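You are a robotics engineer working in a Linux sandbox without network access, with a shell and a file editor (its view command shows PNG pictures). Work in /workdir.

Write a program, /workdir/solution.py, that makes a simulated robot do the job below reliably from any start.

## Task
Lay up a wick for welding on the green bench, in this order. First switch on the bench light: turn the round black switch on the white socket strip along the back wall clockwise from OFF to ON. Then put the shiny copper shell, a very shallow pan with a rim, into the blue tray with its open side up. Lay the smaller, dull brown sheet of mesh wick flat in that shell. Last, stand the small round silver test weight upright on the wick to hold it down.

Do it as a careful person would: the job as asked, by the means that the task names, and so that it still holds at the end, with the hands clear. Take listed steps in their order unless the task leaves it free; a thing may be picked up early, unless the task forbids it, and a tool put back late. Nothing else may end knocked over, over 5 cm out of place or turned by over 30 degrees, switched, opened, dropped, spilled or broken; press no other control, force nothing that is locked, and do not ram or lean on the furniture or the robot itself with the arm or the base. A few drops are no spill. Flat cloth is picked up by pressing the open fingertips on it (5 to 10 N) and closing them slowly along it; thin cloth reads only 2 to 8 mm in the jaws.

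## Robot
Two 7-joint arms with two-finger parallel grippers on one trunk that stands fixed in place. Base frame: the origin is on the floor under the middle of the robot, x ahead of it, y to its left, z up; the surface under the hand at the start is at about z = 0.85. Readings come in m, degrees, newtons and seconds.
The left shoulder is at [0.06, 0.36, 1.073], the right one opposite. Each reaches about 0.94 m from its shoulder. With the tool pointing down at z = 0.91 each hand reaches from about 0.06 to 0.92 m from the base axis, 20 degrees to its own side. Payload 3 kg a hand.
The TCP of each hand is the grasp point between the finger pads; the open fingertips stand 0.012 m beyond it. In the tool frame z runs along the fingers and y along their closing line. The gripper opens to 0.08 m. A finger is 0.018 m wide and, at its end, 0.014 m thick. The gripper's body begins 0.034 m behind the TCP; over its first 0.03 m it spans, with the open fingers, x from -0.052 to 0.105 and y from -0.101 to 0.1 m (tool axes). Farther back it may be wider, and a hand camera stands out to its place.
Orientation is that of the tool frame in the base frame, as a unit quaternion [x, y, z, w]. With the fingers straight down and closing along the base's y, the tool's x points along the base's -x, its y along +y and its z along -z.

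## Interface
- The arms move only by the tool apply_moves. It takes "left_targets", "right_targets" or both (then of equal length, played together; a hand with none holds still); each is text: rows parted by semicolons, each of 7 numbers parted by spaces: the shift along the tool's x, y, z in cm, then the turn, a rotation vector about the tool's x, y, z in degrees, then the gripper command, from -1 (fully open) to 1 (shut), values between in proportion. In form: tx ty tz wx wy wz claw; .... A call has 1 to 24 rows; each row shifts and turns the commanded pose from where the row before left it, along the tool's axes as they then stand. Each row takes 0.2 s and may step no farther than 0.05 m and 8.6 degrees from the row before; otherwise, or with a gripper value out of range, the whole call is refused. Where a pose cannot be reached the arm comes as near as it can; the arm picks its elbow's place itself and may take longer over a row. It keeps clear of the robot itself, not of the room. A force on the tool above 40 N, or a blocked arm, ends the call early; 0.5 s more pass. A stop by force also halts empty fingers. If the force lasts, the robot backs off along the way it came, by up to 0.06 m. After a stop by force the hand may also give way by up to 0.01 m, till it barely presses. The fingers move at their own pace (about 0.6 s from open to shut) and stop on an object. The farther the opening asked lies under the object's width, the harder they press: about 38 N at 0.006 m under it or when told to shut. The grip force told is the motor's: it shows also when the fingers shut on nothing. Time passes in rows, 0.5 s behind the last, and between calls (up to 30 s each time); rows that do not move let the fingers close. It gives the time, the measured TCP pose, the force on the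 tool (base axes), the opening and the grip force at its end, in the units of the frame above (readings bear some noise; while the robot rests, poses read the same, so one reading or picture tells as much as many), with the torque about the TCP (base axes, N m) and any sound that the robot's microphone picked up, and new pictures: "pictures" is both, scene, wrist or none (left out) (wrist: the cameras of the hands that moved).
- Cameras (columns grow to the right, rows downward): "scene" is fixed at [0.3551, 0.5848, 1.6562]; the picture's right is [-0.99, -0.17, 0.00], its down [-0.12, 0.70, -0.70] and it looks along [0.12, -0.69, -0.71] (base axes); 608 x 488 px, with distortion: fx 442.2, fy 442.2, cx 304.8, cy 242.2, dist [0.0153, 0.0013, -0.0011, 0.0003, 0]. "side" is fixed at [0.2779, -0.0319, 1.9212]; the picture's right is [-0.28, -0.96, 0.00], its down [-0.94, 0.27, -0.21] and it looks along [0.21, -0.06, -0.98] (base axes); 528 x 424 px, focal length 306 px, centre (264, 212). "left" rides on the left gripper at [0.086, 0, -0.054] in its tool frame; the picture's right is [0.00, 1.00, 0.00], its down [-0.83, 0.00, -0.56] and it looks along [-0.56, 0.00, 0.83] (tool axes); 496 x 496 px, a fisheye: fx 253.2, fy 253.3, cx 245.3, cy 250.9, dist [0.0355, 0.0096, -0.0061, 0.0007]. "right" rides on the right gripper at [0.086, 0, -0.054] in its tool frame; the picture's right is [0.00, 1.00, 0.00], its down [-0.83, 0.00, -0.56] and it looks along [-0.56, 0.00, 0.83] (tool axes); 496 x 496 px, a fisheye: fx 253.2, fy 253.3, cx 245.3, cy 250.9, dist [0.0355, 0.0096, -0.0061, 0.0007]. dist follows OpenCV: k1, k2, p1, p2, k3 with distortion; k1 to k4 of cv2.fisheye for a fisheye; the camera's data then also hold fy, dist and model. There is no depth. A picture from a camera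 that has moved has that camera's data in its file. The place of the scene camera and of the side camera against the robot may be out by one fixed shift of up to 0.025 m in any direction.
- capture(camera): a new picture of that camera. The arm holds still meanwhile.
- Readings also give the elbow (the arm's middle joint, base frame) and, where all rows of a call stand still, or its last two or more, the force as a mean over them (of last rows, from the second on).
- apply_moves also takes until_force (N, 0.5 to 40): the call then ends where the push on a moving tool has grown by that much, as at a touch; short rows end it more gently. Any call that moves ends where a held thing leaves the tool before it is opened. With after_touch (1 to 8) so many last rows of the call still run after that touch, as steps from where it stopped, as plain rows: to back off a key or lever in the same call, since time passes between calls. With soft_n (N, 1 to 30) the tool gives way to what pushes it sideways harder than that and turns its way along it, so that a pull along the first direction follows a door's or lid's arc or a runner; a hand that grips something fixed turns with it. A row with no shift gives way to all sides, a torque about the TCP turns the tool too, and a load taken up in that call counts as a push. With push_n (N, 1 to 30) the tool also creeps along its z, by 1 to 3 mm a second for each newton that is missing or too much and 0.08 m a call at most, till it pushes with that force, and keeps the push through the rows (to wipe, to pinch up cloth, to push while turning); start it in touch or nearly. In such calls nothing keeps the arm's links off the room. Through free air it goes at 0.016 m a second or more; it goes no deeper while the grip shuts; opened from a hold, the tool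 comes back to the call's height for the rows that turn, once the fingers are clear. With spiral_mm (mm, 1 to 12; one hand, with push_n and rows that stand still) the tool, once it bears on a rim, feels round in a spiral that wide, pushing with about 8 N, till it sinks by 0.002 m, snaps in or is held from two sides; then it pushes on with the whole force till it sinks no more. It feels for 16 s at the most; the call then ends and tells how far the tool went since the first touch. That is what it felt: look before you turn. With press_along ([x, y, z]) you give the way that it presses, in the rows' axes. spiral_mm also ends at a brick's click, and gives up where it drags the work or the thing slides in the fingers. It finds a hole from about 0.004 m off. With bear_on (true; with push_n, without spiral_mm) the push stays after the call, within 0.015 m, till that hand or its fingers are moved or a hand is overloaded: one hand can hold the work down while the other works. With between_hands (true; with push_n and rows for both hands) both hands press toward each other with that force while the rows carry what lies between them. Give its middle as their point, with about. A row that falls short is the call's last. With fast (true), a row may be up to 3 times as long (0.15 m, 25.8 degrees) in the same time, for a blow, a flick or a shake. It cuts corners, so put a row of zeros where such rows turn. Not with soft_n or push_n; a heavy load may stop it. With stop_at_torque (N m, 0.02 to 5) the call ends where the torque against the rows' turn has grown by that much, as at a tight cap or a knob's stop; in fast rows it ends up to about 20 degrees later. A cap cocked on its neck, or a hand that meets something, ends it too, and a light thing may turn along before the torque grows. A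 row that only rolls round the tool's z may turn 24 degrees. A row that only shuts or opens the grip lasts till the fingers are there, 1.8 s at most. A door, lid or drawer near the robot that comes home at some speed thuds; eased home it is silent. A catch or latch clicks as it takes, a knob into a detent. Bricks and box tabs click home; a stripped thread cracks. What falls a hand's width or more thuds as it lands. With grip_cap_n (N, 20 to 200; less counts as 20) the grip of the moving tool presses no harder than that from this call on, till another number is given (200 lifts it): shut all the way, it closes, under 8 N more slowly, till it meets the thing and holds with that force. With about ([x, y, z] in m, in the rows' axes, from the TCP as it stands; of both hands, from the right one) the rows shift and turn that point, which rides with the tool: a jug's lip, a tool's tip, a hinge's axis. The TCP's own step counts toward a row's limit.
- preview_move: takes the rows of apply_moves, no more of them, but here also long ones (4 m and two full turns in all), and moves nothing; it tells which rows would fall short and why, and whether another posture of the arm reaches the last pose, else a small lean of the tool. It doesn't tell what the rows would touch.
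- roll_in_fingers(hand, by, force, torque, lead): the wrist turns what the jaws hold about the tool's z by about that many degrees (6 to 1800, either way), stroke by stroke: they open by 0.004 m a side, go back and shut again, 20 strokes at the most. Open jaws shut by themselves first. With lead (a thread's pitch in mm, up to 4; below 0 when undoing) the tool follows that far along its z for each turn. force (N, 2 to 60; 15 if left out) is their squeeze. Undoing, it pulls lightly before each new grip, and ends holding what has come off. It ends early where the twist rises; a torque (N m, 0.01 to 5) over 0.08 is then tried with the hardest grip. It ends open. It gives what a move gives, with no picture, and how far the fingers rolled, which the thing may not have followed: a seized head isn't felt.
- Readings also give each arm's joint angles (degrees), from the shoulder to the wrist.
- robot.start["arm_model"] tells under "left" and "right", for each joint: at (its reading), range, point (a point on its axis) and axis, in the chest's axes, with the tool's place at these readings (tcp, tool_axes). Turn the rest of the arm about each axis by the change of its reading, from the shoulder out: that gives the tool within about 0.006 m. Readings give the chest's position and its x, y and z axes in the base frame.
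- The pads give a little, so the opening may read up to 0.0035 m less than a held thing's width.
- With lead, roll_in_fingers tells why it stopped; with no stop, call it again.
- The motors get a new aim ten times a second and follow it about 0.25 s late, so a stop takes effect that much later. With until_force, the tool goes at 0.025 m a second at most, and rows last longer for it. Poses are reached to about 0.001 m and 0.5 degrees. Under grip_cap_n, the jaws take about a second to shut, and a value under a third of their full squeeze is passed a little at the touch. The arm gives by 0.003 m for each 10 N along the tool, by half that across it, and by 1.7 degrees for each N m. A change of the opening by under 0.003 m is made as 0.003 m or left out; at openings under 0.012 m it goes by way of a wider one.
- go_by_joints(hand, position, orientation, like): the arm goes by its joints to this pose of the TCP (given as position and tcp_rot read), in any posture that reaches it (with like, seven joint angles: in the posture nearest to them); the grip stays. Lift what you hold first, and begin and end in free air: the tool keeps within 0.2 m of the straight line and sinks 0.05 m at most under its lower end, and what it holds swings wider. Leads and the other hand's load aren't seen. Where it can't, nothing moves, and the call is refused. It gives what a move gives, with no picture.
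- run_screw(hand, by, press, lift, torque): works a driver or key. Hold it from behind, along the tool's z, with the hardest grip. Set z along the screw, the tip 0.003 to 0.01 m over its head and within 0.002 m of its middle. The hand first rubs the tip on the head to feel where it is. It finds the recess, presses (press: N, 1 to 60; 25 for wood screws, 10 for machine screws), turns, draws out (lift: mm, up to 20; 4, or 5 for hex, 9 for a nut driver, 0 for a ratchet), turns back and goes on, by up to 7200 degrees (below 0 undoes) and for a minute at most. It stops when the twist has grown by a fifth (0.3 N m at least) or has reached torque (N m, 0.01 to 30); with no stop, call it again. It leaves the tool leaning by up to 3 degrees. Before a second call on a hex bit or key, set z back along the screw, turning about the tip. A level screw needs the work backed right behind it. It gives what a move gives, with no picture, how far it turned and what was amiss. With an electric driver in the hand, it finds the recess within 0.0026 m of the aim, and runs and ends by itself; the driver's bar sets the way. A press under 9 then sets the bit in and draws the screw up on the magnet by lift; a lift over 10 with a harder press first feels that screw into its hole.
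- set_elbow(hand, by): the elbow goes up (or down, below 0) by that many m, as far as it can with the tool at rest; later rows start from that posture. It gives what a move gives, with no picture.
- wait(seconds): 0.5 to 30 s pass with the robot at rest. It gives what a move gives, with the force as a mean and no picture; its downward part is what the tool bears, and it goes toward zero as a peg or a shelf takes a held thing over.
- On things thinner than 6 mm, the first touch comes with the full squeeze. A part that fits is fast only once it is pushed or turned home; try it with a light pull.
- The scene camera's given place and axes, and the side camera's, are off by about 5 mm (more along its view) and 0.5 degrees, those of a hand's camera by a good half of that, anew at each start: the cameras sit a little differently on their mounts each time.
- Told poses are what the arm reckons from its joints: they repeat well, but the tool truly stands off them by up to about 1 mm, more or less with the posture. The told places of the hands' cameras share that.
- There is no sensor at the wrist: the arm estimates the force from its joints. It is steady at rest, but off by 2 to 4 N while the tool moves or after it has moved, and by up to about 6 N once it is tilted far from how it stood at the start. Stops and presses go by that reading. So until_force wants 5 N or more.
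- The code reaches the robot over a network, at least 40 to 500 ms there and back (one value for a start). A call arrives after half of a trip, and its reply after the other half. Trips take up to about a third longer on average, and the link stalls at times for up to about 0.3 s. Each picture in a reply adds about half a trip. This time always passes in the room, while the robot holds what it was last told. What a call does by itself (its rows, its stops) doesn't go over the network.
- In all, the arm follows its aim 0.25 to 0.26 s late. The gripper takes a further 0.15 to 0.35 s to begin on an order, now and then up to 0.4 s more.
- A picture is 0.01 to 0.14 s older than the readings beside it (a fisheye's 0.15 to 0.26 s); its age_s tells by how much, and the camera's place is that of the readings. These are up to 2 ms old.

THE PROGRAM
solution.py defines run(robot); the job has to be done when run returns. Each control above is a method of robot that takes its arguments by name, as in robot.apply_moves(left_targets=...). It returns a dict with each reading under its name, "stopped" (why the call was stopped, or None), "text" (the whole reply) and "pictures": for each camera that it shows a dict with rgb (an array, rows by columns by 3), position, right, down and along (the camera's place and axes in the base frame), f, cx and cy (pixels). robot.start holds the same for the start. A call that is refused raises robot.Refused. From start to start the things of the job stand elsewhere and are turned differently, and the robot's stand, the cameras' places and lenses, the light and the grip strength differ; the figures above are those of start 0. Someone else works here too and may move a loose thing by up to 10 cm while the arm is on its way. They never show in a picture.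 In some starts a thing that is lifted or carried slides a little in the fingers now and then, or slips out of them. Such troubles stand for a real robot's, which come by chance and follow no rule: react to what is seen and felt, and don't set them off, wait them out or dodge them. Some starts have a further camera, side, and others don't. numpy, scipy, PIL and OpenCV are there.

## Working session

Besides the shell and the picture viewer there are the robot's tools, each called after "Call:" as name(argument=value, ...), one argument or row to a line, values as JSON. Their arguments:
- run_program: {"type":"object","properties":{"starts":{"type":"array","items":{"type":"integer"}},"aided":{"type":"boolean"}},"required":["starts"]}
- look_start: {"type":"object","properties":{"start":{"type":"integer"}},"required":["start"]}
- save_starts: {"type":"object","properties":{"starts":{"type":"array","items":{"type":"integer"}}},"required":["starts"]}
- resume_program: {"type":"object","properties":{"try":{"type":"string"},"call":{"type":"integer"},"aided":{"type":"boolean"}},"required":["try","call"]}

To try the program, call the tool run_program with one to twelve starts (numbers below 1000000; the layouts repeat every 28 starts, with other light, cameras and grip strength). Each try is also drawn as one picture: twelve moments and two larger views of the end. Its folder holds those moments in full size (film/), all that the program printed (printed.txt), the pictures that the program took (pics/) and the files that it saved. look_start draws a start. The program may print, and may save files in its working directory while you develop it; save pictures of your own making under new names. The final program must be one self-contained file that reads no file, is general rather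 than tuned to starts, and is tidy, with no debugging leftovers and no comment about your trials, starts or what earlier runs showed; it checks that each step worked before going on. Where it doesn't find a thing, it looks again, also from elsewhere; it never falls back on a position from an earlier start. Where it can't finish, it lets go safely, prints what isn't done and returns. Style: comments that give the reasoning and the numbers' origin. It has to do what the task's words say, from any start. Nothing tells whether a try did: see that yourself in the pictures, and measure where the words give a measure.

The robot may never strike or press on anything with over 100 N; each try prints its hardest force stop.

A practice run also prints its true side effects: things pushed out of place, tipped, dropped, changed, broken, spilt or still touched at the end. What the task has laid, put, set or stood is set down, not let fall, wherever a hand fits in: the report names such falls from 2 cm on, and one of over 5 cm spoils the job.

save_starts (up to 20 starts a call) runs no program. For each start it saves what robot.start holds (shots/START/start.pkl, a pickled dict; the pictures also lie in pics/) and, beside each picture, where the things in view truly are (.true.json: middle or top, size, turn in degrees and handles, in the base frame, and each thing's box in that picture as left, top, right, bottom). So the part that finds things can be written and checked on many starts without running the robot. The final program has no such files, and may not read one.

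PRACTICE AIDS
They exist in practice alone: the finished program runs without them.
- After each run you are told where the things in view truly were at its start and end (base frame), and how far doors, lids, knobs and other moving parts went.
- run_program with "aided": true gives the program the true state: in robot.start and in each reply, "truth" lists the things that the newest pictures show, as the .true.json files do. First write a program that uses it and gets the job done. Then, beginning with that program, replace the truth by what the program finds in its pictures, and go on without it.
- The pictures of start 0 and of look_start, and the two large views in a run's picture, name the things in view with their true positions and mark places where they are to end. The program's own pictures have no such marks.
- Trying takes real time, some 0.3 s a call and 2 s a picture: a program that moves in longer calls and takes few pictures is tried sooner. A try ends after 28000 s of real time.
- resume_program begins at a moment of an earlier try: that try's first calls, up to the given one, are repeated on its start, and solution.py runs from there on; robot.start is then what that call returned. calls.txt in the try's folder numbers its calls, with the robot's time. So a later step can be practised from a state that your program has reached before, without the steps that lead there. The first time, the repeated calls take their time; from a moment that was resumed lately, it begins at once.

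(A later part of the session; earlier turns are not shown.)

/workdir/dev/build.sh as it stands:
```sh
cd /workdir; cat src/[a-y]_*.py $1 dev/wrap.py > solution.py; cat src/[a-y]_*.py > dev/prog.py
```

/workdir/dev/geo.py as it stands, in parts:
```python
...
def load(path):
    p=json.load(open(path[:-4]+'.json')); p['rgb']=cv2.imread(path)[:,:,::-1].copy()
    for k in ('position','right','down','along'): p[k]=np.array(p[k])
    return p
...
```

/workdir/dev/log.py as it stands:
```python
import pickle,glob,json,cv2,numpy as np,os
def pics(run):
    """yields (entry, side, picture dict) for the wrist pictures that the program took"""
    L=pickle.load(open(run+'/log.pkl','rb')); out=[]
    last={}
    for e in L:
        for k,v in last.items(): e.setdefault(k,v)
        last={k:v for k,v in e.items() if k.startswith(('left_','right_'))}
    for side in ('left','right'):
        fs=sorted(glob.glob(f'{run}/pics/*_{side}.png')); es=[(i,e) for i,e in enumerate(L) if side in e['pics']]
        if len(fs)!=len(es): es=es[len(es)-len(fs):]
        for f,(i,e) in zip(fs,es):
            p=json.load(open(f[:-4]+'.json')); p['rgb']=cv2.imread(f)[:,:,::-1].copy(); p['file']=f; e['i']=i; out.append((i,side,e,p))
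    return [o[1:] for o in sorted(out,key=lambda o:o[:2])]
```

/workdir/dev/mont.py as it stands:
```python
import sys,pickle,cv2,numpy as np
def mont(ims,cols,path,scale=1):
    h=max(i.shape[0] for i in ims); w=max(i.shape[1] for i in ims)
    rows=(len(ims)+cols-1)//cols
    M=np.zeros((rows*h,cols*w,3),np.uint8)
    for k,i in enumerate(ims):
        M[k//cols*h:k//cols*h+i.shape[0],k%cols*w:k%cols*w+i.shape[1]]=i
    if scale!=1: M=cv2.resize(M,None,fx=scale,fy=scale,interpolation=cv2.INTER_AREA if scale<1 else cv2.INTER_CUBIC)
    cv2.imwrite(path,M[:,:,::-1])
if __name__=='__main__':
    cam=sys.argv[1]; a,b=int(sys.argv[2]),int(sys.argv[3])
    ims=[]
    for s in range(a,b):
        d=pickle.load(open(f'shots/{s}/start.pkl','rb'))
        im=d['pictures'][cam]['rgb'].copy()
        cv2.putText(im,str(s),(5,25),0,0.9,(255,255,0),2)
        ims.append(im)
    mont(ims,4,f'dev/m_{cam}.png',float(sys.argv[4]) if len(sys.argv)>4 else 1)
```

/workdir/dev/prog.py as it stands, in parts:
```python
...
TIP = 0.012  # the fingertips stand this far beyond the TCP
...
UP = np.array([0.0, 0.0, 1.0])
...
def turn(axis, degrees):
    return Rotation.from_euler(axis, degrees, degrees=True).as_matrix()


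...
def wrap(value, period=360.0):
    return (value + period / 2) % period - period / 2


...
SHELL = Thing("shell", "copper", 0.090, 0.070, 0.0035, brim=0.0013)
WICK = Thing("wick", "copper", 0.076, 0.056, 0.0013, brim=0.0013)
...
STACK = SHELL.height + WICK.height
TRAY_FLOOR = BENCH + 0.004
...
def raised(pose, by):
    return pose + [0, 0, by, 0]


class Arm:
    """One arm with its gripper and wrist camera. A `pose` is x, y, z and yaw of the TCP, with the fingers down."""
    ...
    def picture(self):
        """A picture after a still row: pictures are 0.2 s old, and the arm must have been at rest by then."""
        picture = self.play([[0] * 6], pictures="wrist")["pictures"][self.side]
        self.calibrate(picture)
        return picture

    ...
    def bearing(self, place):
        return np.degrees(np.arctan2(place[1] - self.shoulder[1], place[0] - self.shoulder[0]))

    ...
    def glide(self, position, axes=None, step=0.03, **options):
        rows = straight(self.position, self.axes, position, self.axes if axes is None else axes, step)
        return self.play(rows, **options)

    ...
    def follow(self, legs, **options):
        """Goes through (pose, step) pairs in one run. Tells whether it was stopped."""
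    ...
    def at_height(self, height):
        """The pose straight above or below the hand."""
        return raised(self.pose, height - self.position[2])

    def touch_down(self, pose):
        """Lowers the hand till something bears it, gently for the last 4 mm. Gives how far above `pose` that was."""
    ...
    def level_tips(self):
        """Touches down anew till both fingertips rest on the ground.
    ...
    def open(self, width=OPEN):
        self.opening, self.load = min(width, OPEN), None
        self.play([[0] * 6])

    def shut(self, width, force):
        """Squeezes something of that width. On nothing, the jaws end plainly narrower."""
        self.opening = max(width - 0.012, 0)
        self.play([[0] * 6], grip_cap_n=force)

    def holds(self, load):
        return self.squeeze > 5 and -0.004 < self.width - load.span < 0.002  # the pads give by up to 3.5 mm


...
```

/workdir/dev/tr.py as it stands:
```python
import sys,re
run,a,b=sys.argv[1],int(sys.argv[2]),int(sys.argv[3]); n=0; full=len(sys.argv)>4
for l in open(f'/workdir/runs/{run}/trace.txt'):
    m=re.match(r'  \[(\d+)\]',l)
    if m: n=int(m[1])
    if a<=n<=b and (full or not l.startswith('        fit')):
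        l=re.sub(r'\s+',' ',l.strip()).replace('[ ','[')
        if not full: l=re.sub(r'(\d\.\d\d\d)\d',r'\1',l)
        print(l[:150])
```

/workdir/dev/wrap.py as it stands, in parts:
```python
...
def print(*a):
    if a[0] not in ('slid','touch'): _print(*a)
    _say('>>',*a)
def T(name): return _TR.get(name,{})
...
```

```bash
cd /workdir && python dev/tr.py 040_start7025 0 400 | awk '/#####/{n++} n>=8 && n<=12' | cut -c1-125 | head -110
```

```text
next_action ##### step wick: wick (array([0.384, 0.094, 0.854 ]), np.float64(18.2717361002003))
[203] 324 apply r [0.305 0.121 1.100] F[3 -1 -1] w0.079 q[23 -3 39 117 2 65 -108]
[204] 324 go_by l [0.31 0.54 1.22] F[0 0 1] w0.079 q[-34 -45 -1 136 -1 89 -15]
[205] 327 go_by r [0.336 0.138 1.119] F[1 -2 0] w0.079 q[56 2 5 109 0 69 -44]
[206] 329 apply r [0.336 0.138 0.935] F[2 -2 1] w0.024 q[60 14 1 122 -1 44 -44]
[207] 330 apply r [0.336 0.137 0.902] F[1 -1 0] w0.017 q[60 17 1 123 -1 40 -44]
[208] 331 apply r [0.336 0.137 0.902] F[1 -1 0] w0.017 q[60 17 1 123 -1 40 -44]
find wick 0.53
[209] 336 apply r [0.336 0.138 0.865] F[2 -2 0] w0.017 q[59 21 2 123 -1 35 -43] stopped in row 20 (right hand): the force on 
[210] 337 apply r [0.336 0.138 0.865] F[2 -2 0] w0.017 q[59 21 2 124 -1 35 -43]
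>> With the wick: the wick isn't under the fingertips
[211] 338 apply r [0.336 0.138 0.885] F[2 -2 -2] w0.017 q[59 19 2 124 -1 37 -43]
[212] 339 apply r [0.337 0.138 0.934] F[1 -2 -1] w0.017 q[58 14 2 122 -1 44 -43]
[213] 341 apply r [0.321 0.195 0.935] F[1 -2 1] w0.079 q[61 20 4 112 -2 47 -38]
[214] 342 apply r [0.321 0.195 0.935] F[1 -2 1] w0.079 q[61 20 4 112 -2 47 -38]
confirm tray True err [-1.6 -0.7] z0.0 y-0.2 tilt0
confirm shell True err [-0.7 -0.6] z0.0 y0.4 tilt0
find wick 0.58
update_on_shell False
update_leaning False
[215] 343 apply r [0.322 0.196 1.020] F[1 -3 0] w0.079 q[60 14 5 107 -1 59 -39]
[216] 344 apply r [0.322 0.196 1.020] F[1 -2 0] w0.079 q[60 14 5 107 -1 59 -39]
confirm tray True err [-1.3 -0.7] z0.0 y-0.2 tilt0
confirm shell True err [-0.4 -1. ] z0.0 y0.3 tilt0
find wick 0.52
update_on_shell False
update_leaning False
[217] 346 apply r [0.369 0.152 0.935] F[2 -2 1] w0.079 q[55 18 4 116 -2 46 -45]
[218] 347 apply r [0.369 0.152 0.935 ] F[2 -2 1] w0.079 q[55 18 4 116 -2 46 -45]
confirm tray True err [-1.3 -0.5] z0.0 y-0.2 tilt0
confirm shell True err [-0.8 -0.4] z0.0 y0.2 tilt0
find wick 0.69 [0.368 0.056 0.857] 109.5 err [-1.6 -0.9] z0.5 y-0.5 tilt0
next_action ##### step wick: wick (array([0.383, 0.094, 0.854 ]), np.float64(18.22408316986612))
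[219] 349 apply r [0.369 0.152 1.100] F[2 -2 0] w0.079 q[54 8 5 105 -1 68 -45]
[220] 350 go_by l [0.31 0.54 1.22] F[0 0 0] w0.079 q[-34 -45 -1 136 -1 89 -15]
[221] 352 go_by r [0.367 0.056 1.119] F[3 0 -1] w0.079 q[41 -7 12 120 2 67 -12]
[222] 354 apply r [0.368 0.055 0.934] F[0 0 1] w0.023 q[40 6 13 133 -2 41 -10]
[223] 356 apply r [0.368 0.056 0.906] F[2 -3 0] w0.016 q[40 10 13 134 -3 37 -9]
[224] 356 apply r [0.368 0.056 0.906] F[2 -3 0] w0.016 q[40 10 13 134 -3 37 -9]
find wick 0.70 [0.368 0.055 0.857] 109.2 err [-1.4 -1.6] z0.5 y-0.8 tilt0
[225] 360 apply r [0.368 0.056 0.870] F[0 -2 1] w0.016 q[41 14 12 134 -6 32 -6] stopped in row 18 (right hand): the force on 
[226] 361 apply r [0.368 0.056 0.870] F[0 -2 1] w0.016 q[41 14 12 134 -6 32 -6]
[227] 365 apply r [0.383 0.094 0.870] F[1 -4 4] w0.016 q[28 22 26 125 -16 36 -88]
[228] 366 apply r [0.383 0.094 0.890] F[2 0 0] w0.016 q[27 19 28 125 -14 39 -89]
[229] 368 apply r [0.383 0.094 0.935] F[2 -1 -1] w0.016 q[25 14 30 124 -10 44 -92]
[230] 369 apply r [0.329 0.121 0.934] F[4 -2 0] w0.079 q[29 13 32 126 -10 44 -85]
[231] 370 apply r [0.329 0.121 0.934] F[4 -2 0] w0.079 q[29 13 32 126 -10 44 -85]
confirm tray True err [-0.3 -0.3] z0.0 y-0.1 tilt0
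confirm shell True err [0.2 -0.3] z0.0 y0.3 tilt0
find wick 0.60
update_on_shell True [-16. -16.4 3.5] err [0.1 -0.9] z0.5 y0.3 tilt0
next_action ##### step wick: wick (array([0.384, 0.094, 0.854 ]), np.float64(18.3208607359065))
[232] 373 apply r [0.373 0.073 0.935] F[1 0 2] w0.052 q[24 10 30 129 -7 42 -93]
[233] 375 apply r [0.374 0.074 0.905] F[2 -2 1] w0.017 q[25 14 29 130 -11 38 -91]
[234] 376 apply r [0.374 0.074 0.905] F[2 -2 2] w0.017 q[25 14 29 130 -11 38 -91]
find wick 0.58
[235] 380 apply r [0.374 0.074 0.870] F[1 -3 2] w0.017 q[26 18 27 130 -15 35 -87] stopped in row 18 (right hand): the force o
[236] 381 apply r [0.374 0.074 0.870] F[2 -3 2] w0.017 q[26 18 27 130 -15 35 -87]
[237] 384 apply r [0.384 0.095 0.870] F[0 -2 7] w0.017 q[14 25 40 124 -26 39 -156]
[238] 386 apply r [0.384 0.095 0.889] F[2 -1 -1] w0.017 q[13 23 42 125 -24 40 -157]
[239] 387 apply r [0.383 0.095 0.934] F[1 -2 0] w0.017 q[9 17 46 124 -18 45 -161]
[240] 388 apply r [0.344 0.049 0.934] F[1 -2 0] w0.079 q[4 6 51 136 -7 40 -168]
[241] 389 apply r [0.344 0.049 0.934] F[2 -2 0] w0.079 q[4 6 51 136 -7 40 -168]
confirm tray True err [0.2 0.7] z0.0 y-0.1 tilt0
confirm shell True err [0.7 0.8] z0.0 y0.3 tilt0
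find wick 0.63
update_on_shell True [-14.8 -12.7 3.5] err [0.6 1.1] z0.5 y-0.7 tilt0
next_action ##### step wick: wick (array([0.384, 0.095, 0.854 ]), np.float64(18.3074544546623))
[242] 393 apply r [0.344 0.050 1.100] F[1 -3 0] w0.079 q[6 -14 46 125 11 66 -182]
[243] 394 go_by l [0.31 0.54 1.22] F[1 -1 0] w0.079 q[-34 -45 -1 136 -1 89 -15]
[244] 396 go_by r [0.374 0.079 1.119] F[2 -3 0] w0.079 q[36 -3 18 115 1 68 -118]
[245] 398 apply r [0.375 0.079 0.935] F[0 -2 0] w0.022 q[36 10 18 128 -5 42 -114]
[246] 400 apply r [0.375 0.079 0.905] F[3 -1 0] w0.017 q[36 13 18 129 -7 38 -112]
[247] 401 apply r [0.375 0.079 0.905] F[3 -1 0] w0.017 q[36 13 18 129 -7 38 -112]
find wick 0.59
[248] 405 apply r [0.374 0.079 0.870] F[2 0 1] w0.017 q[40 18 14 129 -7 34 -112] stopped in row 18 (right hand): the force on
[249] 406 apply r [0.374 0.079 0.870] F[2 0 1] w0.017 q[40 18 14 129 -7 34 -112]
[250] 409 apply r [0.384 0.095 0.870] F[2 -3 7] w0.017 q[27 22 27 125 -16 37 -178]
[251] 411 apply r [0.384 0.095 0.889] F[0 -2 0] w0.017 q[26 20 28 125 -15 39 -179]
[252] 412 apply r [0.385 0.095 0.934] F[1 -2 -1] w0.017 q[24 14 31 124 -10 44 -182]
[253] 414 apply r [0.358 0.042 0.935 ] F[2 0 0] w0.079 q[21 4 32 136 -4 40 -187]
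[254] 414 apply r [0.358 0.042 0.935] F[2 0 0] w0.079 q[21 4 32 136 -4 40 -187]
confirm tray True err [0. 0.7] z0.0 y-0.1 tilt0
confirm shell True err [0.6 -0.1] z0.0 y0.3 tilt0
find wick 0.59
update_on_shell True [-11.2 -10.5 3.5] err [0.3 0.4] z0.5 y-0.7 tilt0
next_action ##### step wick: wick (array([0.384, 0.095, 0.854 ]), np.float64(18.30239042693177))
[255] 418 apply r [0.357 0.042 1.100] F[0 0 -1] w0.079 q[21 -11 30 125 6 65 -195]
[256] 419 go_by l [0.309 0.540 1.22 ] F[1 0 1] w0.079 q[-34 -45 -1 136 -1 89 -15]
[257] 427 go_by r [0.377 0.082 1.120] F[0 -2 0] w0.079 q[24 -3 30 114 2 68 101]
[258] 429 apply r [0.377 0.081 0.934] F[2 -3 2] w0.017 q[26 11 28 128 -8 43 108]
[259] 431 apply r [0.377 0.082 0.905] F[1 -2 -1] w0.017 q[27 15 27 128 -11 39 110]
[260] 431 apply r [0.377 0.082 0.905] F[1 -2 -1] w0.017 q[27 15 27 128 -11 39 110]
find wick 0.55
[261] 436 apply r [0.377 0.082 0.870] F[2 -1 2] w0.017 q[29 19 25 128 -14 35 112] stopped in row 17 (right hand): the force o
[262] 436 apply r [0.377 0.082 0.870] F[2 -1 2] w0.017 q[29 19 25 128 -14 35 112]
[263] 439 apply r [0.384 0.096 0.870] F[1 -3 3] w0.017 q[19 24 35 125 -22 38 51]
[264] 441 apply r [0.384 0.095 0.889] F[1 -3 -2] w0.017 q[18 21 36 125 -20 40 50]
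[265] 442 apply r [0.384 0.096 0.935] F[3 -1 1] w0.017 q[16 16 39 124 -14 44 46]
[266] 444 apply r [0.441 0.114 0.934] F[1 -2 0] w0.079 q[18 24 36 113 -18 49 45]
[267] 444 apply r [0.441 0.114 0.934] F[1 -2 0] w0.079 q[18 24 36 113 -18 49 45]
confirm tray True err [-1.2 1.3] z0.0 y-0.2 tilt0
confirm shell True err [-1. -0.1] z0.0 y0.0 tilt0
find wick 0.56
update_on_shell True [-7.8 -8.5 3.5] err [-1.8 0.4] z0.5 y-1.0 tilt0
```

```bash
cd /workdir/dev && cat > t82.py <<'E'
from off import *
import pickle
L=pickle.load(open(f'../runs/{sys.argv[1]}/log.pkl','rb'))
last=None
def rel(e):
    k=e['known']; s,w=k['clean shell'],k['mesh wick']
    return ((np.array(w['centre'])-s['centre'])@P.turn('z',s['yaw'])*1000).round(1), round(P.wrap(w['yaw']-s['yaw'],180),1), w['tilt'], round(s['yaw'],1)
for i,e in enumerate(L):
    if 'push_n' in e['kw']:
        h='left' if 'left_targets' in e['kw'] else 'right'
        rows=np.array([[float(x) for x in r.split()] for r in e['kw'][h+'_targets'].split(';')])
        j=next(j for j in range(i+1,len(L)) if L[j]['pics'])
        print(i,len(rows),'shift',rows[:,:2].sum(0).round(1),'turn',rows[:,5].sum().round(),'F0',np.round(L[i-1][h+'_ft_force'][2],1),'F',np.round(e[h+'_ft_force'][2],1),'z',L[i-1][h+'_position'][2],e[h+'_position'][2],rel(L[i-1]),'->',rel(L[j]))
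E
python t82.py 040_start7025 | cut -c1-200; cat t77.py
```

```text
68 11 shift [ 2.8 -1. ] turn 0.0 F0 0.9 F 4.0 z 0.8655 0.8656 (array([ 153.3, -306.8,   -1. ]), -37.0, 0, 175.0) -> (array([ 143.2, -328.8,   -1. ]), -37.0, 0, 175.0)
227 15 shift [-3.  -2.2] turn -89.0 F0 0.9 F 4.2 z 0.8706 0.8707 (array([25.1, 31.8,  2. ]), -88.0, 0, -162.0) -> (array([15.7, 15.9,  2. ]), -76.0, 0, -162.0)
237 13 shift [ 1.1 -1.8] turn -76.0 F0 1.5 F 7.1 z 0.8707 0.8707 (array([15.7, 15.9,  2. ]), -76.0, 0, -162.0) -> (array([14.8, 13.1,  2. ]), -71.0, 0, -162.0)
250 13 shift [ 1.5 -1.1] turn -72.0 F0 0.9 F 7.2 z 0.8707 0.8707 (array([14.8, 13.1,  2. ]), -71.0, 0, -162.0) -> (array([11. , 11.2,  2. ]), -65.0, 0, -162.0)
263 12 shift [-0.3  1.4] turn -66.0 F0 1.8 F 3.2 z 0.8707 0.8708 (array([11. , 11.2,  2. ]), -65.0, 0, -162.0) -> (array([7.2, 9.2, 2. ]), -59.0, 0, -162.0)
273 11 shift [-1.   0.4] turn -60.0 F0 2.4 F 5.6 z 0.8707 0.8708 (array([7.2, 9.2, 2. ]), -59.0, 0, -162.0) -> (array([6.3, 9.5, 2. ]), -56.0, 0, -162.0)
283 11 shift [-1.  -0.4] turn -56.0 F0 1.9 F 4.0 z 0.871 0.8707 (array([6.3, 9.5, 2. ]), -56.0, 0, -162.0) -> (array([ 2.1, 13. ,  2. ]), -54.0, 0, -162.0)
293 10 shift [-0.9 -0.8] turn -54.0 F0 0.4 F 1.9 z 0.8709 0.8707 (array([ 2.3, 12.9,  2. ]), -55.0, 0, -161.0) -> (array([5.1, 5.6, 2. ]), -51.0, 0, -161.0)
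303 10 shift [ 0.3 -0.6] turn -52.0 F0 1.1 F 4.0 z 0.8709 0.8708 (array([5.1, 5.6, 2. ]), -51.0, 0, -161.0) -> (array([4.2, 6. , 2. ]), -49.0, 0, -161.0)
313 9 shift [ 0.5 -0.4] turn -48.0 F0 1.7 F 2.8 z 0.8711 0.8709 (array([4.2, 6. , 2. ]), -49.0, 0, -161.0) -> (array([3.2, 6.3, 2. ]), -46.0, 0, -161.0)
326 9 shift [ 0.4 -0.4] turn -46.0 F0 2.5 F 6.3 z 0.8707 0.8705 (array([2.9, 5.3, 2. ]), -46.0, 0, -161.0) -> (array([6.7, 7.2, 2. ]), -37.0, 0, -161.0)
339 8 shift [ 0.8 -0.3] turn -36.0 F0 1.0 F 3.1 z 0.8708 0.8706 (array([6.7, 7.2, 2. ]), -37.0, 0, -161.0) -> (array([4.2, 6. , 2. ]), -35.0, 0, -161.0)
352 8 shift [ 0.5 -0.4] turn -36.0 F0 0.3 F 5.7 z 0.8707 0.8707 (array([4.2, 6. , 2. ]), -35.0, 0, -161.0) -> (array([4.2, 6. , 2. ]), -34.0, 0, -161.0)
362 8 shift [ 0.6 -0.4] turn -34.0 F0 1.2 F 4.2 z 0.8708 0.8706 (array([4.2, 6. , 2. ]), -34.0, 0, -161.0) -> (array([4.2, 6. , 2. ]), -32.0, 0, -161.0)
372 7 shift [ 0.5 -0.3] turn -32.0 F0 2.0 F 3.3 z 0.8708 0.8706 (array([4.2, 6. , 2. ]), -32.0, 0, -161.0) -> (array([3.2, 6.3, 2. ]), -31.0, 0, -161.0)
382 7 shift [ 0.5 -0.4] turn -30.0 F0 1.6 F 3.3 z 0.8707 0.8708 (array([3.2, 6.3, 2. ]), -31.0, 0, -161.0) -> (array([3.6, 7.2, 2. ]), -31.0, 0, -161.0)
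392 7 shift [ 0.5 -0.4] turn -30.0 F0 1.1 F 3.7 z 0.8707 0.8709 (array([3.4, 7.3, 2. ]), -30.0, 0, -162.0) -> (array([3.4, 7.3, 2. ]), -30.0, 0, -162.0)
402 7 shift [ 0.6 -0.5] turn -30.0 F0 0.6 F 5.7 z 0.8709 0.8705 (array([3.4, 7.3, 2. ]), -30.0, 0, -162.0) -> (array([5. , 5.7, 2. ]), -28.0, 0, -162.0)
412 7 shift [ 0.6 -0.3] turn -30.0 F0 1.3 F 2.7 z 0.8709 0.8707 (array([5. , 5.7, 2. ]), -28.0, 0, -162.0) -> (array([3.4, 7.3, 2. ]), -27.0, 0, -162.0)
422 7 shift [ 0.6 -0.4] turn -28.0 F0 1.8 F 5.9 z 0.8709 0.8708 (array([3.4, 7.3, 2. ]), -27.0, 0, -162.0) -> (array([0.9, 6. , 2. ]), -26.0, 0, -162.0)
432 7 shift [ 0.3 -0.4] turn -26.0 F0 2.3 F 3.7 z 0.8707 0.8709 (array([0.9, 6. , 2. ]), -26.0, 0, -162.0) -> (array([0.4, 4.1, 2. ]), -27.0, 0, -161.0)
442 7 shift [ 0.2 -0.4] turn -26.0 F0 0.4 F 1.9 z 0.8708 0.8709 (array([0.4, 4.1, 2. ]), -27.0, 0, -161.0) -> (array([0.7, 5.1, 2. ]), -26.0, 0, -161.0)
452 7 shift [ 0.2 -0.4] turn -26.0 F0 1.8 F 6.3 z 0.8708 0.871 (array([0.4, 4.1, 2. ]), -26.0, 0, -161.0) -> (array([3.5, 4.1, 2. ]), -23.0, 0, -161.0)
462 6 shift [ 0.5 -0.2] turn -22.0 F0 1.3 F 4.9 z 0.8707 0.8708 (array([2.6, 4.4, 2. ]), -23.0, 0, -161.0) -> (array([0.7, 1.9, 2. ]), -19.0, 0, -161.0)
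472 6 shift [ 0.1 -0.1] turn -20.0 F0 2.2 F 2.5 z 0.871 0.8709 (array([0.7, 1.9, 2. ]), -19.0, 0, -161.0) -> (array([-0.3,  2.2,  2. ]), -18.0, 0, -161.0)
482 6 shift [ 0.1 -0.2] turn -18.0 F0 0.8 F 2.5 z 0.8711 0.871 (array([-0.3,  2.2,  2. ]), -18.0, 0, -161.0) -> (array([-0.3,  2.2,  2. ]), -18.0, 0, -161.0)
492 6 shift [ 0.  -0.2] turn -18.0 F0 0.5 F 3.8 z 0.8709 0.871 (array([-0.3,  2.2,  2. ]), -18.0, 0, -161.0) -> (array([-0.3,  2.2,  2. ]), -18.0, 0, -161.0)
502 6 shift [ 0.1 -0.2] turn -18.0 F0 0.3 F 4.1 z 0.8711 0.8707 (array([0.7, 1.9, 2. ]), -18.0, 0, -161.0) -> (array([-2.2, -0.3,  2. ]), -17.0, 0, -161.0)
512 5 shift [-0.3 -0.2] turn -16.0 F0 1.6 F 5.1 z 0.8709 0.8707 (array([-3.2,  0. ,  2. ]), -17.0, 0, -161.0) -> (array([-0.3,  2.2,  2. ]), -16.0, 0, -161.0)
522 5 shift [ 0.1 -0.2] turn -16.0 F0 0.5 F 5.5 z 0.8709 0.8708 (array([-0.3,  2.2,  2. ]), -16.0, 0, -161.0) -> (array([1. , 2.8, 2. ]), -14.0, 0, -161.0)
532 5 shift [ 0.3 -0.2] turn -14.0 F0 3.0 F 3.0 z 0.8708 0.8707 (array([1. , 2.8, 2. ]), -14.0, 0, -161.0) -> (array([1.3, 3.8, 2. ]), -13.0, 0, -161.0)
542 5 shift [ 0.3 -0.2] turn -14.0 F0 0.8 F 3.4 z 0.8711 0.8708 (array([1.3, 3.8, 2. ]), -13.0, 0, -161.0) -> (array([1.3, 3.8, 2. ]), -13.0, 0, -161.0)
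552 5 shift [ 0.3 -0.2] turn -14.0 F0 1.8 F 5.0 z 0.871 0.8707 (array([1.3, 3.8, 2. ]), -13.0, 0, -161.0) -> (array([0. , 3.2, 2. ]), -13.0, 0, -161.0)
562 5 shift [ 0.2 -0.3] turn -12.0 F0 0.9 F 5.5 z 0.8709 0.8707 (array([0. , 3.2, 2. ]), -13.0, 0, -161.0) -> (array([-1.6,  1.6,  2. ]), -12.0, 0, -161.0)
572 5 shift [-0.1 -0.2] turn -12.0 F0 2.0 F 1.4 z 0.871 0.8706 (array([-1.6,  1.6,  2. ]), -12.0, 0, -161.0) -> (array([-1.9,  0.7,  2. ]), -12.0, 0, -161.0)
582 5 shift [-0.1 -0.2] turn -12.0 F0 1.1 F 4.4 z 0.8709 0.8706 (array([-1.9,  0.7,  2. ]), -12.0, 0, -161.0) -> (array([1.3, 0.6, 2. ]), -11.0, 0, -161.0)
592 5 shift [0.2 0. ] turn -10.0 F0 1.3 F 2.9 z 0.8706 0.8709 (array([1.3, 0.6, 2. ]), -11.0, 0, -161.0) -> (array([0.3, 0.9, 2. ]), -11.0, 0, -161.0)
602 5 shift [0.1 0. ] turn -12.0 F0 0.9 F 2.6 z 0.8709 0.8708 (array([0.3, 0.9, 2. ]), -11.0, 0, -161.0) -> (array([0.7, 1.9, 2. ]), -11.0, 0, -161.0)
import pickle,glob,numpy as np,sys
from prog import turn
for run in sorted(glob.glob('/workdir/runs/0*_start*')):
    if int(run.split('/')[-1][:3])<int(sys.argv[1]): continue
    try: L=pickle.load(open(run+'/log.pkl','rb'))
    except Exception: continue
    for i,e in enumerate(L[1:],1):
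        if e['kw'].get('push_n') and not L[i-1]['kw'].get('push_n'):
            s='left' if 'left_targets' in e['kw'] else 'right'; p=L[i-1]; pos=np.array(p[s+'_position'])
            if pos[2]>0.92: continue
            k=i
            while k<len(L)-1 and not (L[k]['kw'].get('pictures')): k+=1
            K0,K1=p['known'],L[k]['known']
            n=min(('clean shell','mesh wick'),key=lambda n:np.hypot(*(np.array(K0[n]['centre'])-pos)[:2])-0.02*(K0[n]['tilt']>8))
            a,b,t0,t1=K0[n],K1[n],K0['wick tray'],K1['wick tray']
            if a['tilt']<8: continue
            loc=(np.array(a['centre'])-t0['centre'])@turn('z',t0['yaw']); inside=abs(loc[0])<.107 and abs(loc[1])<.077
            j=i+1 if L[i+1]['kw'].get('push_n') else i
            print(run[-13:],i,n[-5:],'IN ' if inside else 'OUT','tilt',a['tilt'],'->',b['tilt'],'tip h',round((pos[2]-.012-(.854 if inside else .85))*1000),'hand',round(np.hypot(*(np.array(L[j][s+'_position'])-pos)[:2])*1000),'plate',round(np.hypot(*np.subtract(a['centre'],b['centre'])[:2])*1000),'tray',round(np.hypot(*np.subtract(t0['centre'],t1['centre'])[:2])*1000))
```

```bash
cd /workdir && sed -n '228,236p' runs/040_start7025/calls.txt | cut -c1-150; ls dev/*.py | tr '\n' ' '; cat dev/x_drop.py; cat dev/sub.py
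```

```text
228 366.5 s apply_moves
229 367.5 s apply_moves
230 369.1 s apply_moves
231 369.9 s apply_moves
232 373.3 s apply_moves
233 375.1 s apply_moves
234 375.9 s apply_moves
235 380.2 s apply_moves
236 380.9 s apply_moves
dev/coll.py dev/coll2.py dev/ds.py dev/e1.py dev/e2.py dev/e3.py dev/e4.py dev/e5.py dev/e6.py dev/geo.py dev/grips.py dev/held.py dev/held2.py dev/lib0.py dev/log.py dev/mkds.py dev/mont.py dev/moved.py dev/mp.py dev/off.py dev/prog.py dev/prog_old.py dev/stops.py dev/sub.py dev/summ.py dev/t1.py dev/t10.py dev/t11.py dev/t12.py dev/t13.py dev/t14.py dev/t15.py dev/t16.py dev/t17.py dev/t18.py dev/t19.py dev/t2.py dev/t20.py dev/t21.py dev/t22.py dev/t23.py dev/t23b.py dev/t24.py dev/t25.py dev/t26.py dev/t27.py dev/t28.py dev/t29.py dev/t3.py dev/t30.py dev/t31.py dev/t32.py dev/t4.py dev/t40.py dev/t41.py dev/t42.py dev/t43.py dev/t44.py dev/t45.py dev/t46.py dev/t47.py dev/t48.py dev/t49.py dev/t5.py dev/t50.py dev/t51.py dev/t52.py dev/t53.py dev/t54.py dev/t55.py dev/t56.py dev/t6.py dev/t60.py dev/t61.py dev/t62.py dev/t63.py dev/t64.py dev/t7.py dev/t70.py dev/t71.py dev/t72.py dev/t73.py dev/t74.py dev/t75.py dev/t76.py dev/t77.py dev/t78.py dev/t79.py dev/t8.py dev/t80.py dev/t81.py dev/t82.py dev/t9.py dev/tr.py dev/wrap.py dev/x_drop.py dev/x_grip.py dev/x_grip2.py dev/x_grip3.py dev/x_grip4.py dev/x_lean.py dev/x_lean2.py dev/x_slide.py dev/x_tip.py dev/x_topple.py # practice only: let the load go near the tray's wall
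_DROPS=dict(shell=1,wick=2,weight=0)
_carry=Job.carry; _rng=None
def _c(self,legs):
    global _rng
    arm=self.arm; k=arm.load
    _rng=_rng or np.random.default_rng(int(abs(arm.position[0])*1e6))
    if k is None or _DROPS[k.name]<=0 or len(legs)<3 or not self.goes_on_stack(k): return _carry(self,legs)
    tray=self.bench.things['tray']
    d=_rng.uniform(-0.055,0.02) if k.name=="shell" else _rng.uniform(-0.032,0.004)
    if tray.outside(arm.position)<d: return _carry(self,legs)
    _DROPS[k.name]-=1
    out=[legs[0]]; done=False
    for (a,_),(b,st) in zip(legs,legs[1:]):
        for p in np.linspace(a,b,60):
            if tray.outside(p[:3])<d: done=True; break
        out.append((p,st))
        if done: break
    _carry(self,out)
    arm.open(k.span+0.01); arm.play([[0]*6]*2)
    t=T(_NM[k.name]); _print('DROP',k.name,round(d*1000),'->',((np.array(t['centre'])-tray.place)@tray.axes*1000).round(),'tilt',t['tilt'],'call',len(_LOG))
    raise Trouble('dropped')
Job.carry=_c
def sub(path,pairs):
    s=open('/workdir/'+path).read()
    for a,b in pairs:
        assert s.count(a)==1,(path,a,s.count(a))
        s=s.replace(a,b)
    open('/workdir/'+path,'w').write(s)
```

```bash
cd /workdir && cat > dev/x_turn.py <<'E'

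def run(robot):
    Arm.calibrate=lambda s,p:None
    robot.start.setdefault('chest position',[0,0,1.073]); robot.start.setdefault('pictures',{}); robot.start['pictures'].setdefault('right',None)
    arm=Arm(robot,'right')
    def look():
        arm.picture(); s,w=T('clean shell'),T('mesh wick')
        return np.array(w['centre']),w['yaw'],np.array(s['centre']),s['yaw']
    for gap,push,turned,rate,shift in EXP:
        w,wy,s,sy=look()
        head=arm.yaw+wrap(wy+90-arm.yaw,180)
        head=min((head-180,head,head+180),key=lambda h:abs(h+turned/2-arm.bearing(w)-45))
        start=np.array([w[0],w[1],TRAY_FLOOR+STACK+TIP,head])
        arm.opening=gap
        arm.follow([(arm.at_height(0.935),0.03),(np.array([*arm.position[:2],0.935,head]),0.03),(raised(start,0.035),0.03)])
        arm.touch_down(start)
        d=(s-w)*[1,1,0]; d=d/max(np.linalg.norm(d),1e-6)*shift
        n=int(max(abs(turned)/rate,shift/0.004))+1
        p0=arm.pose
        arm.follow([(p0,0.004)]*3+[(p0+np.append(d,turned)*k/n+[1e-5*k,0,0,0],0.004) for k in range(1,n+1)],push_n=push)
        arm.glide(arm.position+0.02*UP,step=0.005); arm.glide([*arm.position[:2],0.935])
        w2,wy2,s2,sy2=look()
        print(f'gap {gap} push {push} turn {turned} rate {rate} shift {shift*1000}: wick turned {wrap(wy2-wy,180)} moved {((w2-w)*1000).round()[:2]} shell {wrap(sy2-sy,180)} {((s2-s)*1000).round()[:2]} rel {((w2-s2)@turn("z",sy2)*1000).round()} {wrap(wy2-sy2,180)}')
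EXP=[(0.016,4,0,8,0.022),(0.016,4,-30,8,0),(0.016,4,-30,2,0),(0.016,10,-30,8,0),(0.044,4,-30,8,0),(0.044,4,30,2,0),(0.044,10,-30,8,0),(0.044,4,60,8,0),(0.030,4,30,8,0)]
E
sh dev/build.sh dev/x_turn.py
```

```text
(no output)
```

Call:
resume_program(
  try="040_start7025",
  call=231,
  aided=true,
)

```text
start 7025: the program ran to its end; ended at 486 s after 63 calls; force stops 0; side effects: none; picture: runs/041_start7025/film.png
truly, at the start (base frame, m): wick bench light switch middle [0.929, 0.03, 1.05], turned to 0.0 degrees (shut 0.0, open 90.0); clean shell middle [0.416, -0.172, 0.852], turned 177.0 degrees; wick tray top [0.384, 0.094, 0.854], turned 18.0 degrees; mesh wick middle [0.264, 0.271, 0.851], turned -42.0 degrees; test weight middle [0.469, 0.293, 0.872], turned -76.0 degrees; spot welder power switch middle [0.548, -0.17, 0.91], turned to 0.0 degrees (shut 0.0, open 90.0); spot welder ram middle [0.635, -0.4, 1.049], slid to -0.0 (shut 0.0, open 0.04); spot welder lever middle [0.673, -0.451, 1.172], turned to -0.0 degrees (shut 0.0, open 75.0)
truly, at the end (base frame, m): wick bench light switch middle [0.929, 0.03, 1.05], turned to 90.0 degrees (shut 0.0, open 90.0); clean shell middle [0.384, 0.096, 0.856], turned -161.0 degrees; wick tray top [0.384, 0.094, 0.854], turned 18.0 degrees; mesh wick middle [0.367, 0.085, 0.858], turned -52.0 degrees; test weight middle [0.469, 0.293, 0.872], turned -76.0 degrees; wick tray middle [0.384, 0.094, 0.864], turned 18.0 degrees; wick bench shells drawer middle [0.437, 0.074, 0.638], slid to 0.0 (shut 0.0, open 0.384); spot welder power switch middle [0.548, -0.17, 0.91], turned to 0.0 degrees (shut 0.0, open 90.0); contact thermometer middle [0.375, 0.814, 0.862], turned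 70.0 degrees
truly, parts that move: wick bench light switch turns from 0 (shut) to 90 (open) degrees: 0 at the start, 0 to 90 on the way, 90 at the end; spot welder power switch turns from 0 (shut) to 90 (open) degrees: 0 at the start, 0 to 0 on the way, 0 at the end; spot welder ram slides from 0 (shut) to 40 (open) mm: -0 at the start, -0 to -0 on the way, -0 at the end; spot welder lever turns from 0 (shut) to 75 (open) degrees: -0 at the start, -0 to -0 on the way, -0 at the end; wick bench shells drawer slides from 0 (shut) to 384 (open) mm: 0 at the start, 0 to 0 on the way, 0 at the end; wick bench powder drawer slides from 0 (shut) to 384 (open) mm: 0 at the start, 0 to 0 on the way, 0 at the end
gap 0.016 push 4 turn 0 rate 8 shift 22.0: wick turned 0.0 moved [10. 18.] shell 0.0 [0. 0.] rel [1. 2. 2.] -76.0
gap 0.016 push 4 turn -30 rate 8 shift 0: wick turned -1.0 moved [-1.  2.] shell 0.0 [0. 1.] rel [1. 1. 2.] -77.0
gap 0.016 push 4 turn -30 rate 2 shift 0: wick turned -1.0 moved [-1.  1.] shell 0.0 [0. 0.] rel [ 2. -1.  2.] -78.0
gap 0.016 push 10 turn -30 rate 8 shift 0: wick turned 0.0 moved [0. 1.] shell 0.0 [0. 0.] rel [ 2. -2.  2.] -78.0
gap 0.044 push 4 turn -30 rate 8 shift 0: wick turned -4.0 moved [-9. -1.] shell 0.0 [0. 0.] rel [10. -3.  2.] -82.0
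gap 0.044 push 4 turn 30 rate 2 shift 0: wick turned 4.0 moved [ 1. -1.] shell 0.0 [0. 0.] rel [10. -2.  2.] -78.0
gap 0.044 push 10 turn -30 rate 8 shift 0: wick turned -3.0 moved [-5.  0.] shell 0.0 [0. 0.] rel [15. -4.  2.] -81.0
gap 0.044 push 4 turn 60 rate 8 shift 0: wick turned 8.0 moved [ 1. -5.] shell 0.0 [0. 0.] rel [15.  1.  2.] -73.0
gap 0.03 push 4 turn 30 rate 8 shift 0: wick turned 3.0 moved [-3. -5.] shell 1.0 [0. 0.] rel [20.  5.  2.] -71.0
```

```bash
cd /workdir/dev && cat > t83.py <<'E'
from off import *
import pickle,glob
for run in sorted(glob.glob('/workdir/runs/0*_start*')):
    if int(run.split('/')[-1][:3])<20 or '040_start7025' in run: continue
    try: L=pickle.load(open(run+'/log.pkl','rb'))
    except Exception: continue
    for i,e in enumerate(L):
        if i and e['kw'].get('push_n'):
            h='left' if 'left_targets' in e['kw'] else 'right'
            pos=np.array(L[i-1][h+'_position'])
            if pos[2]>0.92 or not e['known']: continue
            rows=np.array([[float(x) for x in r.split()] for r in e['kw'][h+'_targets'].split(';')])
            tn=-rows[:,5].sum()
            if abs(tn)<15: continue
            j=next((j for j in range(i+1,len(L)) if L[j]['pics']),None)
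            if j is None: continue
            K0,K1=L[i-1]['known'],L[j]['known']
            n='mesh wick' if np.hypot(*(np.array(K0['mesh wick']['centre'])-pos)[:2])<0.04 else 'clean shell'
            sl=lambda e:np.degrees(P.Rotation.from_quat(e[h+'_tcp_rot']).as_matrix()[2,1]).round(2)
            print(run[-13:],i,n[-5:],'z',K0[n]['centre'][2],'turn',tn.round(),'got',round(P.wrap(K1[n]['yaw']-K0[n]['yaw'],180)),'rel0',round(P.wrap(K0['mesh wick']['yaw']-K0['clean shell']['yaw'],180)),'slant',sl(L[i-1]),sl(e),'w',e[h+'_gripper_width'])
E
python t83.py | tail -50
```

```text
ns/021_start6 106  wick z 0.87 turn 38.0 got 1 rel0 -41 slant -0.24 0.16 w 0.0163
ns/021_start6 115  wick z 0.858 turn 38.0 got 17 rel0 -37 slant 0.1 -0.04 w 0.016
ns/021_start6 124  wick z 0.858 turn 20.0 got 5 rel0 -20 slant 0.0 0.11 w 0.0158
ns/021_start6 133  wick z 0.858 turn 16.0 got 3 rel0 -15 slant -0.11 0.0 w 0.016
ns/021_start7 96 shell z 0.856 turn -88.0 got -30 rel0 2 slant 0.16 0.06 w 0.0155
ns/021_start7 117  wick z 0.855 turn -87.0 got -4 rel0 29 slant 0.11 0.15 w 0.0159
ns/021_start7 126 shell z 0.856 turn 31.0 got 25 rel0 23 slant -0.06 0.09 w 0.0159
ns/021_start7 135 shell z 0.856 turn -88.0 got -55 rel0 -1 slant -0.14 0.16 w 0.0157
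ns/021_start7 146 shell z 0.856 turn -33.0 got -25 rel0 53 slant 0.08 -0.05 w 0.0159
ns/021_start7 166  wick z 0.855 turn -88.0 got -19 rel0 86 slant 0.12 -0.04 w 0.0164
ns/021_start7 175  wick z 0.855 turn -69.0 got -11 rel0 67 slant 0.22 0.04 w 0.0156
ns/021_start7 199  wick z 0.855 turn -58.0 got -9 rel0 56 slant 0.11 0.0 w 0.0161
030_start2877 119  wick z 0.874 turn 50.0 got -7 rel0 -53 slant 0.11 -0.06 w 0.016
030_start2877 133  wick z 0.869 turn 66.0 got 2 rel0 -62 slant 0.23 0.06 w 0.0156
030_start2877 148  wick z 0.858 turn 62.0 got 55 rel0 -63 slant 0.17 0.23 w 0.016
030_start2878 121  wick z 0.858 turn -24.0 got -21 rel0 26 slant -0.23 0.03 w 0.016
030_start2881 54 shell z 0.856 turn 15.0 got 14 rel0 -46 slant 0.11 0.0 w 0.016
030_start2881 244 shell z 0.856 turn -15.0 got -1 rel0 3 slant 0.07 0.08 w 0.0156
033_start2859 146 shell z 0.856 turn 89.0 got 62 rel0 89 slant -0.14 -0.1 w 0.0159
033_start2859 186 shell z 0.856 turn 27.0 got 20 rel0 30 slant -0.06 -0.08 w 0.0151
034_start2859 204  wick z 0.855 turn -30.0 got -7 rel0 -90 slant 0.17 0.46 w 0.0159
034_start2859 257  wick z 0.855 turn 30.0 got 7 rel0 -89 slant -0.24 -0.33 w 0.0157
034_start2859 267  wick z 0.855 turn 30.0 got 7 rel0 -82 slant 0.04 0.01 w 0.0159
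034_start2881 113 shell z 0.856 turn -90.0 got -50 rel0 0 slant -0.06 0.11 w 0.016
034_start2881 259 shell z 0.856 turn -30.0 got -4 rel0 48 slant 0.25 0.15 w 0.016
035_start2884 154  wick z 0.855 turn -60.0 got -12 rel0 -37 slant -0.01 0.26 w 0.0162
035_start2890 156  wick z 0.878 turn -21.0 got -30 rel0 63 slant 0.16 0.32 w 0.0165
035_start2890 157  wick z 0.858 turn -24.0 got -33 rel0 66 slant 0.32 0.41 w 0.0163
035_start2890 168  wick z 0.858 turn -32.0 got -12 rel0 33 slant 0.07 0.0 w 0.0158
035_start2890 178  wick z 0.858 turn -22.0 got -5 rel0 21 slant 0.23 -0.13 w 0.0154
035_start2890 188  wick z 0.858 turn -16.0 got -5 rel0 16 slant 0.14 -0.14 w 0.0158
035_start2894 138  wick z 0.879 turn 50.0 got 1 rel0 2 slant 0.0 -0.25 w 0.0162
035_start2894 139  wick z 0.858 turn 36.0 got 0 rel0 3 slant -0.25 -0.1 w 0.0162
036_start2923 215  wick z 0.879 turn -27.0 got -26 rel0 58 slant 0.01 -0.16 w 0.0161
036_start2923 216  wick z 0.869 turn -30.0 got -12 rel0 44 slant -0.16 0.05 w 0.0161
036_start2923 226  wick z 0.858 turn -32.0 got -14 rel0 32 slant 0.3 0.23 w 0.0159
036_start2923 236  wick z 0.858 turn -18.0 got -5 rel0 18 slant 0.16 0.14 w 0.0161
041_start7025 11  wick z 0.858 turn -30.0 got -1 rel0 -76 slant -0.02 -0.01 w 0.017
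041_start7025 18  wick z 0.858 turn -30.0 got -1 rel0 -77 slant 0.14 0.0 w 0.017
041_start7025 25  wick z 0.858 turn -30.0 got 0 rel0 -78 slant -0.03 -0.11 w 0.017
041_start7025 32  wick z 0.858 turn -30.0 got -4 rel0 -78 slant 0.22 0.0 w 0.044
041_start7025 39  wick z 0.858 turn 30.0 got 4 rel0 -82 slant 0.14 0.04 w 0.044
041_start7025 46  wick z 0.858 turn -30.0 got -3 rel0 -78 slant 0.17 0.0 w 0.044
041_start7025 53  wick z 0.858 turn 60.0 got 8 rel0 -81 slant 0.0 0.0 w 0.044
041_start7025 60  wick z 0.858 turn 30.0 got 3 rel0 -74 slant 0.07 -0.03 w 0.03
```

```bash
cd /workdir && python dev/tr.py 040_start7025 183 202 | cut -c1-140; cat > dev/x_turn.py <<'E'

def run(robot):
    Arm.calibrate=lambda s,p:None
    robot.start.setdefault('chest position',[0,0,1.073]); robot.start.setdefault('pictures',{}); robot.start['pictures'].setdefault('right',None)
    arm=Arm(robot,'right')
    def look():
        arm.picture(); s,w=T('clean shell'),T('mesh wick')
        return np.array(w['centre']),w['yaw'],np.array(s['centre']),s['yaw']
    def over(w,head,gap):
        start=np.array([w[0],w[1],TRAY_FLOOR+SHELL.height+TIP,head]); arm.opening=gap
        arm.follow([(arm.at_height(0.935),0.03),(np.array([*arm.position[:2],0.935,head]),0.03),(raised(start,0.035),0.03)])
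        return start
    def up(): arm.glide(arm.position+0.02*UP,step=0.005); arm.glide([*arm.position[:2],0.935])
    w,wy,s,sy=look()
    st=over(w,arm.yaw,0.016); arm.touch_down(raised(st,0.0013)); arm.follow([(arm.pose,0.004)]*3+[(arm.pose+np.append((s-w)*[1,1,0],0),0.004)],push_n=4); up()
    for target in EXP:
        w,wy,s,sy=look()
        turned=wrap(sy+target-wy,180)
        head=arm.yaw+wrap(wy-arm.yaw,180)
        head=min((head-180,head,head+180),key=lambda h:abs(h+turned/2-arm.bearing(w)-45))
        st=over(w,head,GAP)
        left=arm.touch_down(st); arm.level_tips()
        arm.shut(0.056,20); wd=arm.width; ok=arm.holds(WICK)
        if ok:
            p=raised(arm.pose,0.015); e=np.array([s[0],s[1],p[2],p[3]+turned])
            arm.follow([(p,0.015),(np.append(p[:3],e[3]),0.02),(e,0.02)]); wd2=arm.width
            arm.touch_down(raised(e,st[2]-e[2])); arm.open(0.066)
        else:
            wd2=0; arm.opening=arm.width; arm.glide(arm.position+0.006*UP); arm.open(0.07)
        up()
        w2,wy2,s2,sy2=look()
        print(f'from {wrap(wy-sy,180)} to {target}: left {left*1000:.1f} width {wd*1000:.1f} {wd2*1000:.1f} {ok} shell {wrap(sy2-sy,180)} {((s2-s)*1000).round()[:2]} rel {((w2-s2)@turn("z",sy2)*1000).round()} {wrap(wy2-sy2,180)}')
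GAP=0.066
EXP=[90,60,45,30,20,10,-8,-25,-70,0,12,0]
E
sh dev/build.sh dev/x_turn.py
```

```text
[183] 291 apply r [0.305 0.314 0.935] F[0 -1 1] w0.079 q[67 38 4 83 -3 59 25]
confirm tray False err [-1.1 1.1] z0.0 y-0.2 tilt0
find tray 0.28
confirm shell False err [-0.7 0.8] z0.0 y-0.2 tilt0
find wick 0.93 [0.261 0.271 0.85 ] 136.4 err [-2.1 0.2] z0.0 y-0.6 tilt0
next_action ##### step wick: wick None
[184] 293 apply r [0.305 0.313 1.099] F[-1 -2 -1] w0.079 q[66 32 5 69 -3 79 25]
[185] 294 go_by l [0.309 0.540 1.220] F[1 0 1] w0.079 q[-34 -45 -1 136 -1 89 -15]
[186] 297 go_by r [0.262 0.271 1.119] F[2 -1 0] w0.079 q[70 19 2 86 -1 75 -64]
[187] 298 apply r [0.261 0.270 0.962] F[2 -2 0] w0.069 q[69 26 4 99 -2 55 -63]
[188] 299 apply r [0.261 0.270 0.962] F[2 -2 0] w0.069 q[69 26 4 99 -2 55 -63]
find wick 0.87 [0.263 0.270 0.85 ] 135.7 err [-0.3 -0.1] z0.0 y-1.3 tilt0
[189] 300 apply r [0.263 0.270 0.962] F[1 -1 1] w0.069 q[69 26 4 99 -2 56 -63]
[190] 302 apply r [0.264 0.271 0.901] F[2 -2 -1] w0.069 q[48 34 28 100 -20 50 -52]
[191] 303 apply r [0.263 0.271 0.901] F[2 -2 -1] w0.069 q[48 34 28 100 -20 50 -52]
find wick 0.90 [0.263 0.271 0.85 ] 135.8 err [-0.2 0.2] z0.0 y-1.2 tilt0
[192] 305 apply r [0.263 0.271 0.869] F[1 -1 0] w0.069 q[49 37 26 100 -22 47 -50]
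[193] 306 apply r [0.263 0.271 0.869] F[1 -1 0] w0.069 q[49 37 26 100 -22 47 -50]
find wick 0.90 [0.264 0.270 0.85 ] 135.5 err [0. -0.1] z0.0 y-1.5 tilt0
[194] 309 apply r [0.264 0.271 0.862] F[1 0 1] w0.069 q[49 38 26 100 -22 47 -50] stopped in row 12 (right hand): the force on the tool chang
[195] 310 apply r [0.264 0.271 0.862] F[1 0 1] w0.069 q[49 38 26 100 -22 47 -50]
find wick 0.85 [0.264 0.271 0.85 ] 136.3 err [0.1 -0. ] z0.0 y-0.7 tilt0
[196] 311 apply r [0.264 0.271 0.862] F[2 -1 1] w0.055 q[49 38 26 100 -22 47 -50]
[197] 314 apply r [0.365 0.110 0.902] F[0 -1 0] w0.044 q[28 18 30 124 -14 40 -73] stopped in row 10 (right hand): the held thing left the to
[198] 315 apply r [0.364 0.110 0.902] F[1 -1 -1] w0.066 q[28 18 30 124 -14 40 -73]
>> With the wick: the wick slipped out of the fingers
[199] 317 apply r [0.364 0.110 0.922] F[1 -2 0] w0.066 q[27 16 31 124 -12 43 -74]
[200] 318 apply r [0.365 0.110 0.935] F[0 -2 0] w0.066 q[26 14 31 124 -11 44 -75]
[201] 319 apply r [0.306 0.122 0.935] F[3 -1 1] w0.079 q[26 12 38 128 -11 43 -99]
[202] 320 apply r [0.306 0.121 0.935] F[2 -1 1] w0.079 q[26 12 38 128 -11 43 -99]
confirm tray True err [-0.2 -0.7] z0.0 y0.1 tilt0
confirm shell True err [0.2 -0.4] z0.0 y0.3 tilt0
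find wick 0.55
update_on_shell True [-31.1 61.1 0. ] err [-6.5 11.8] z-3.0 y2.3 tilt17
update_leaning True err [-5.4 7.1] z-3.0 y8.0 tilt17
next_action ##### step wick: wick (array([0.384, 0.094, 0.854 ]), np.float64(18.2717361002003))
```

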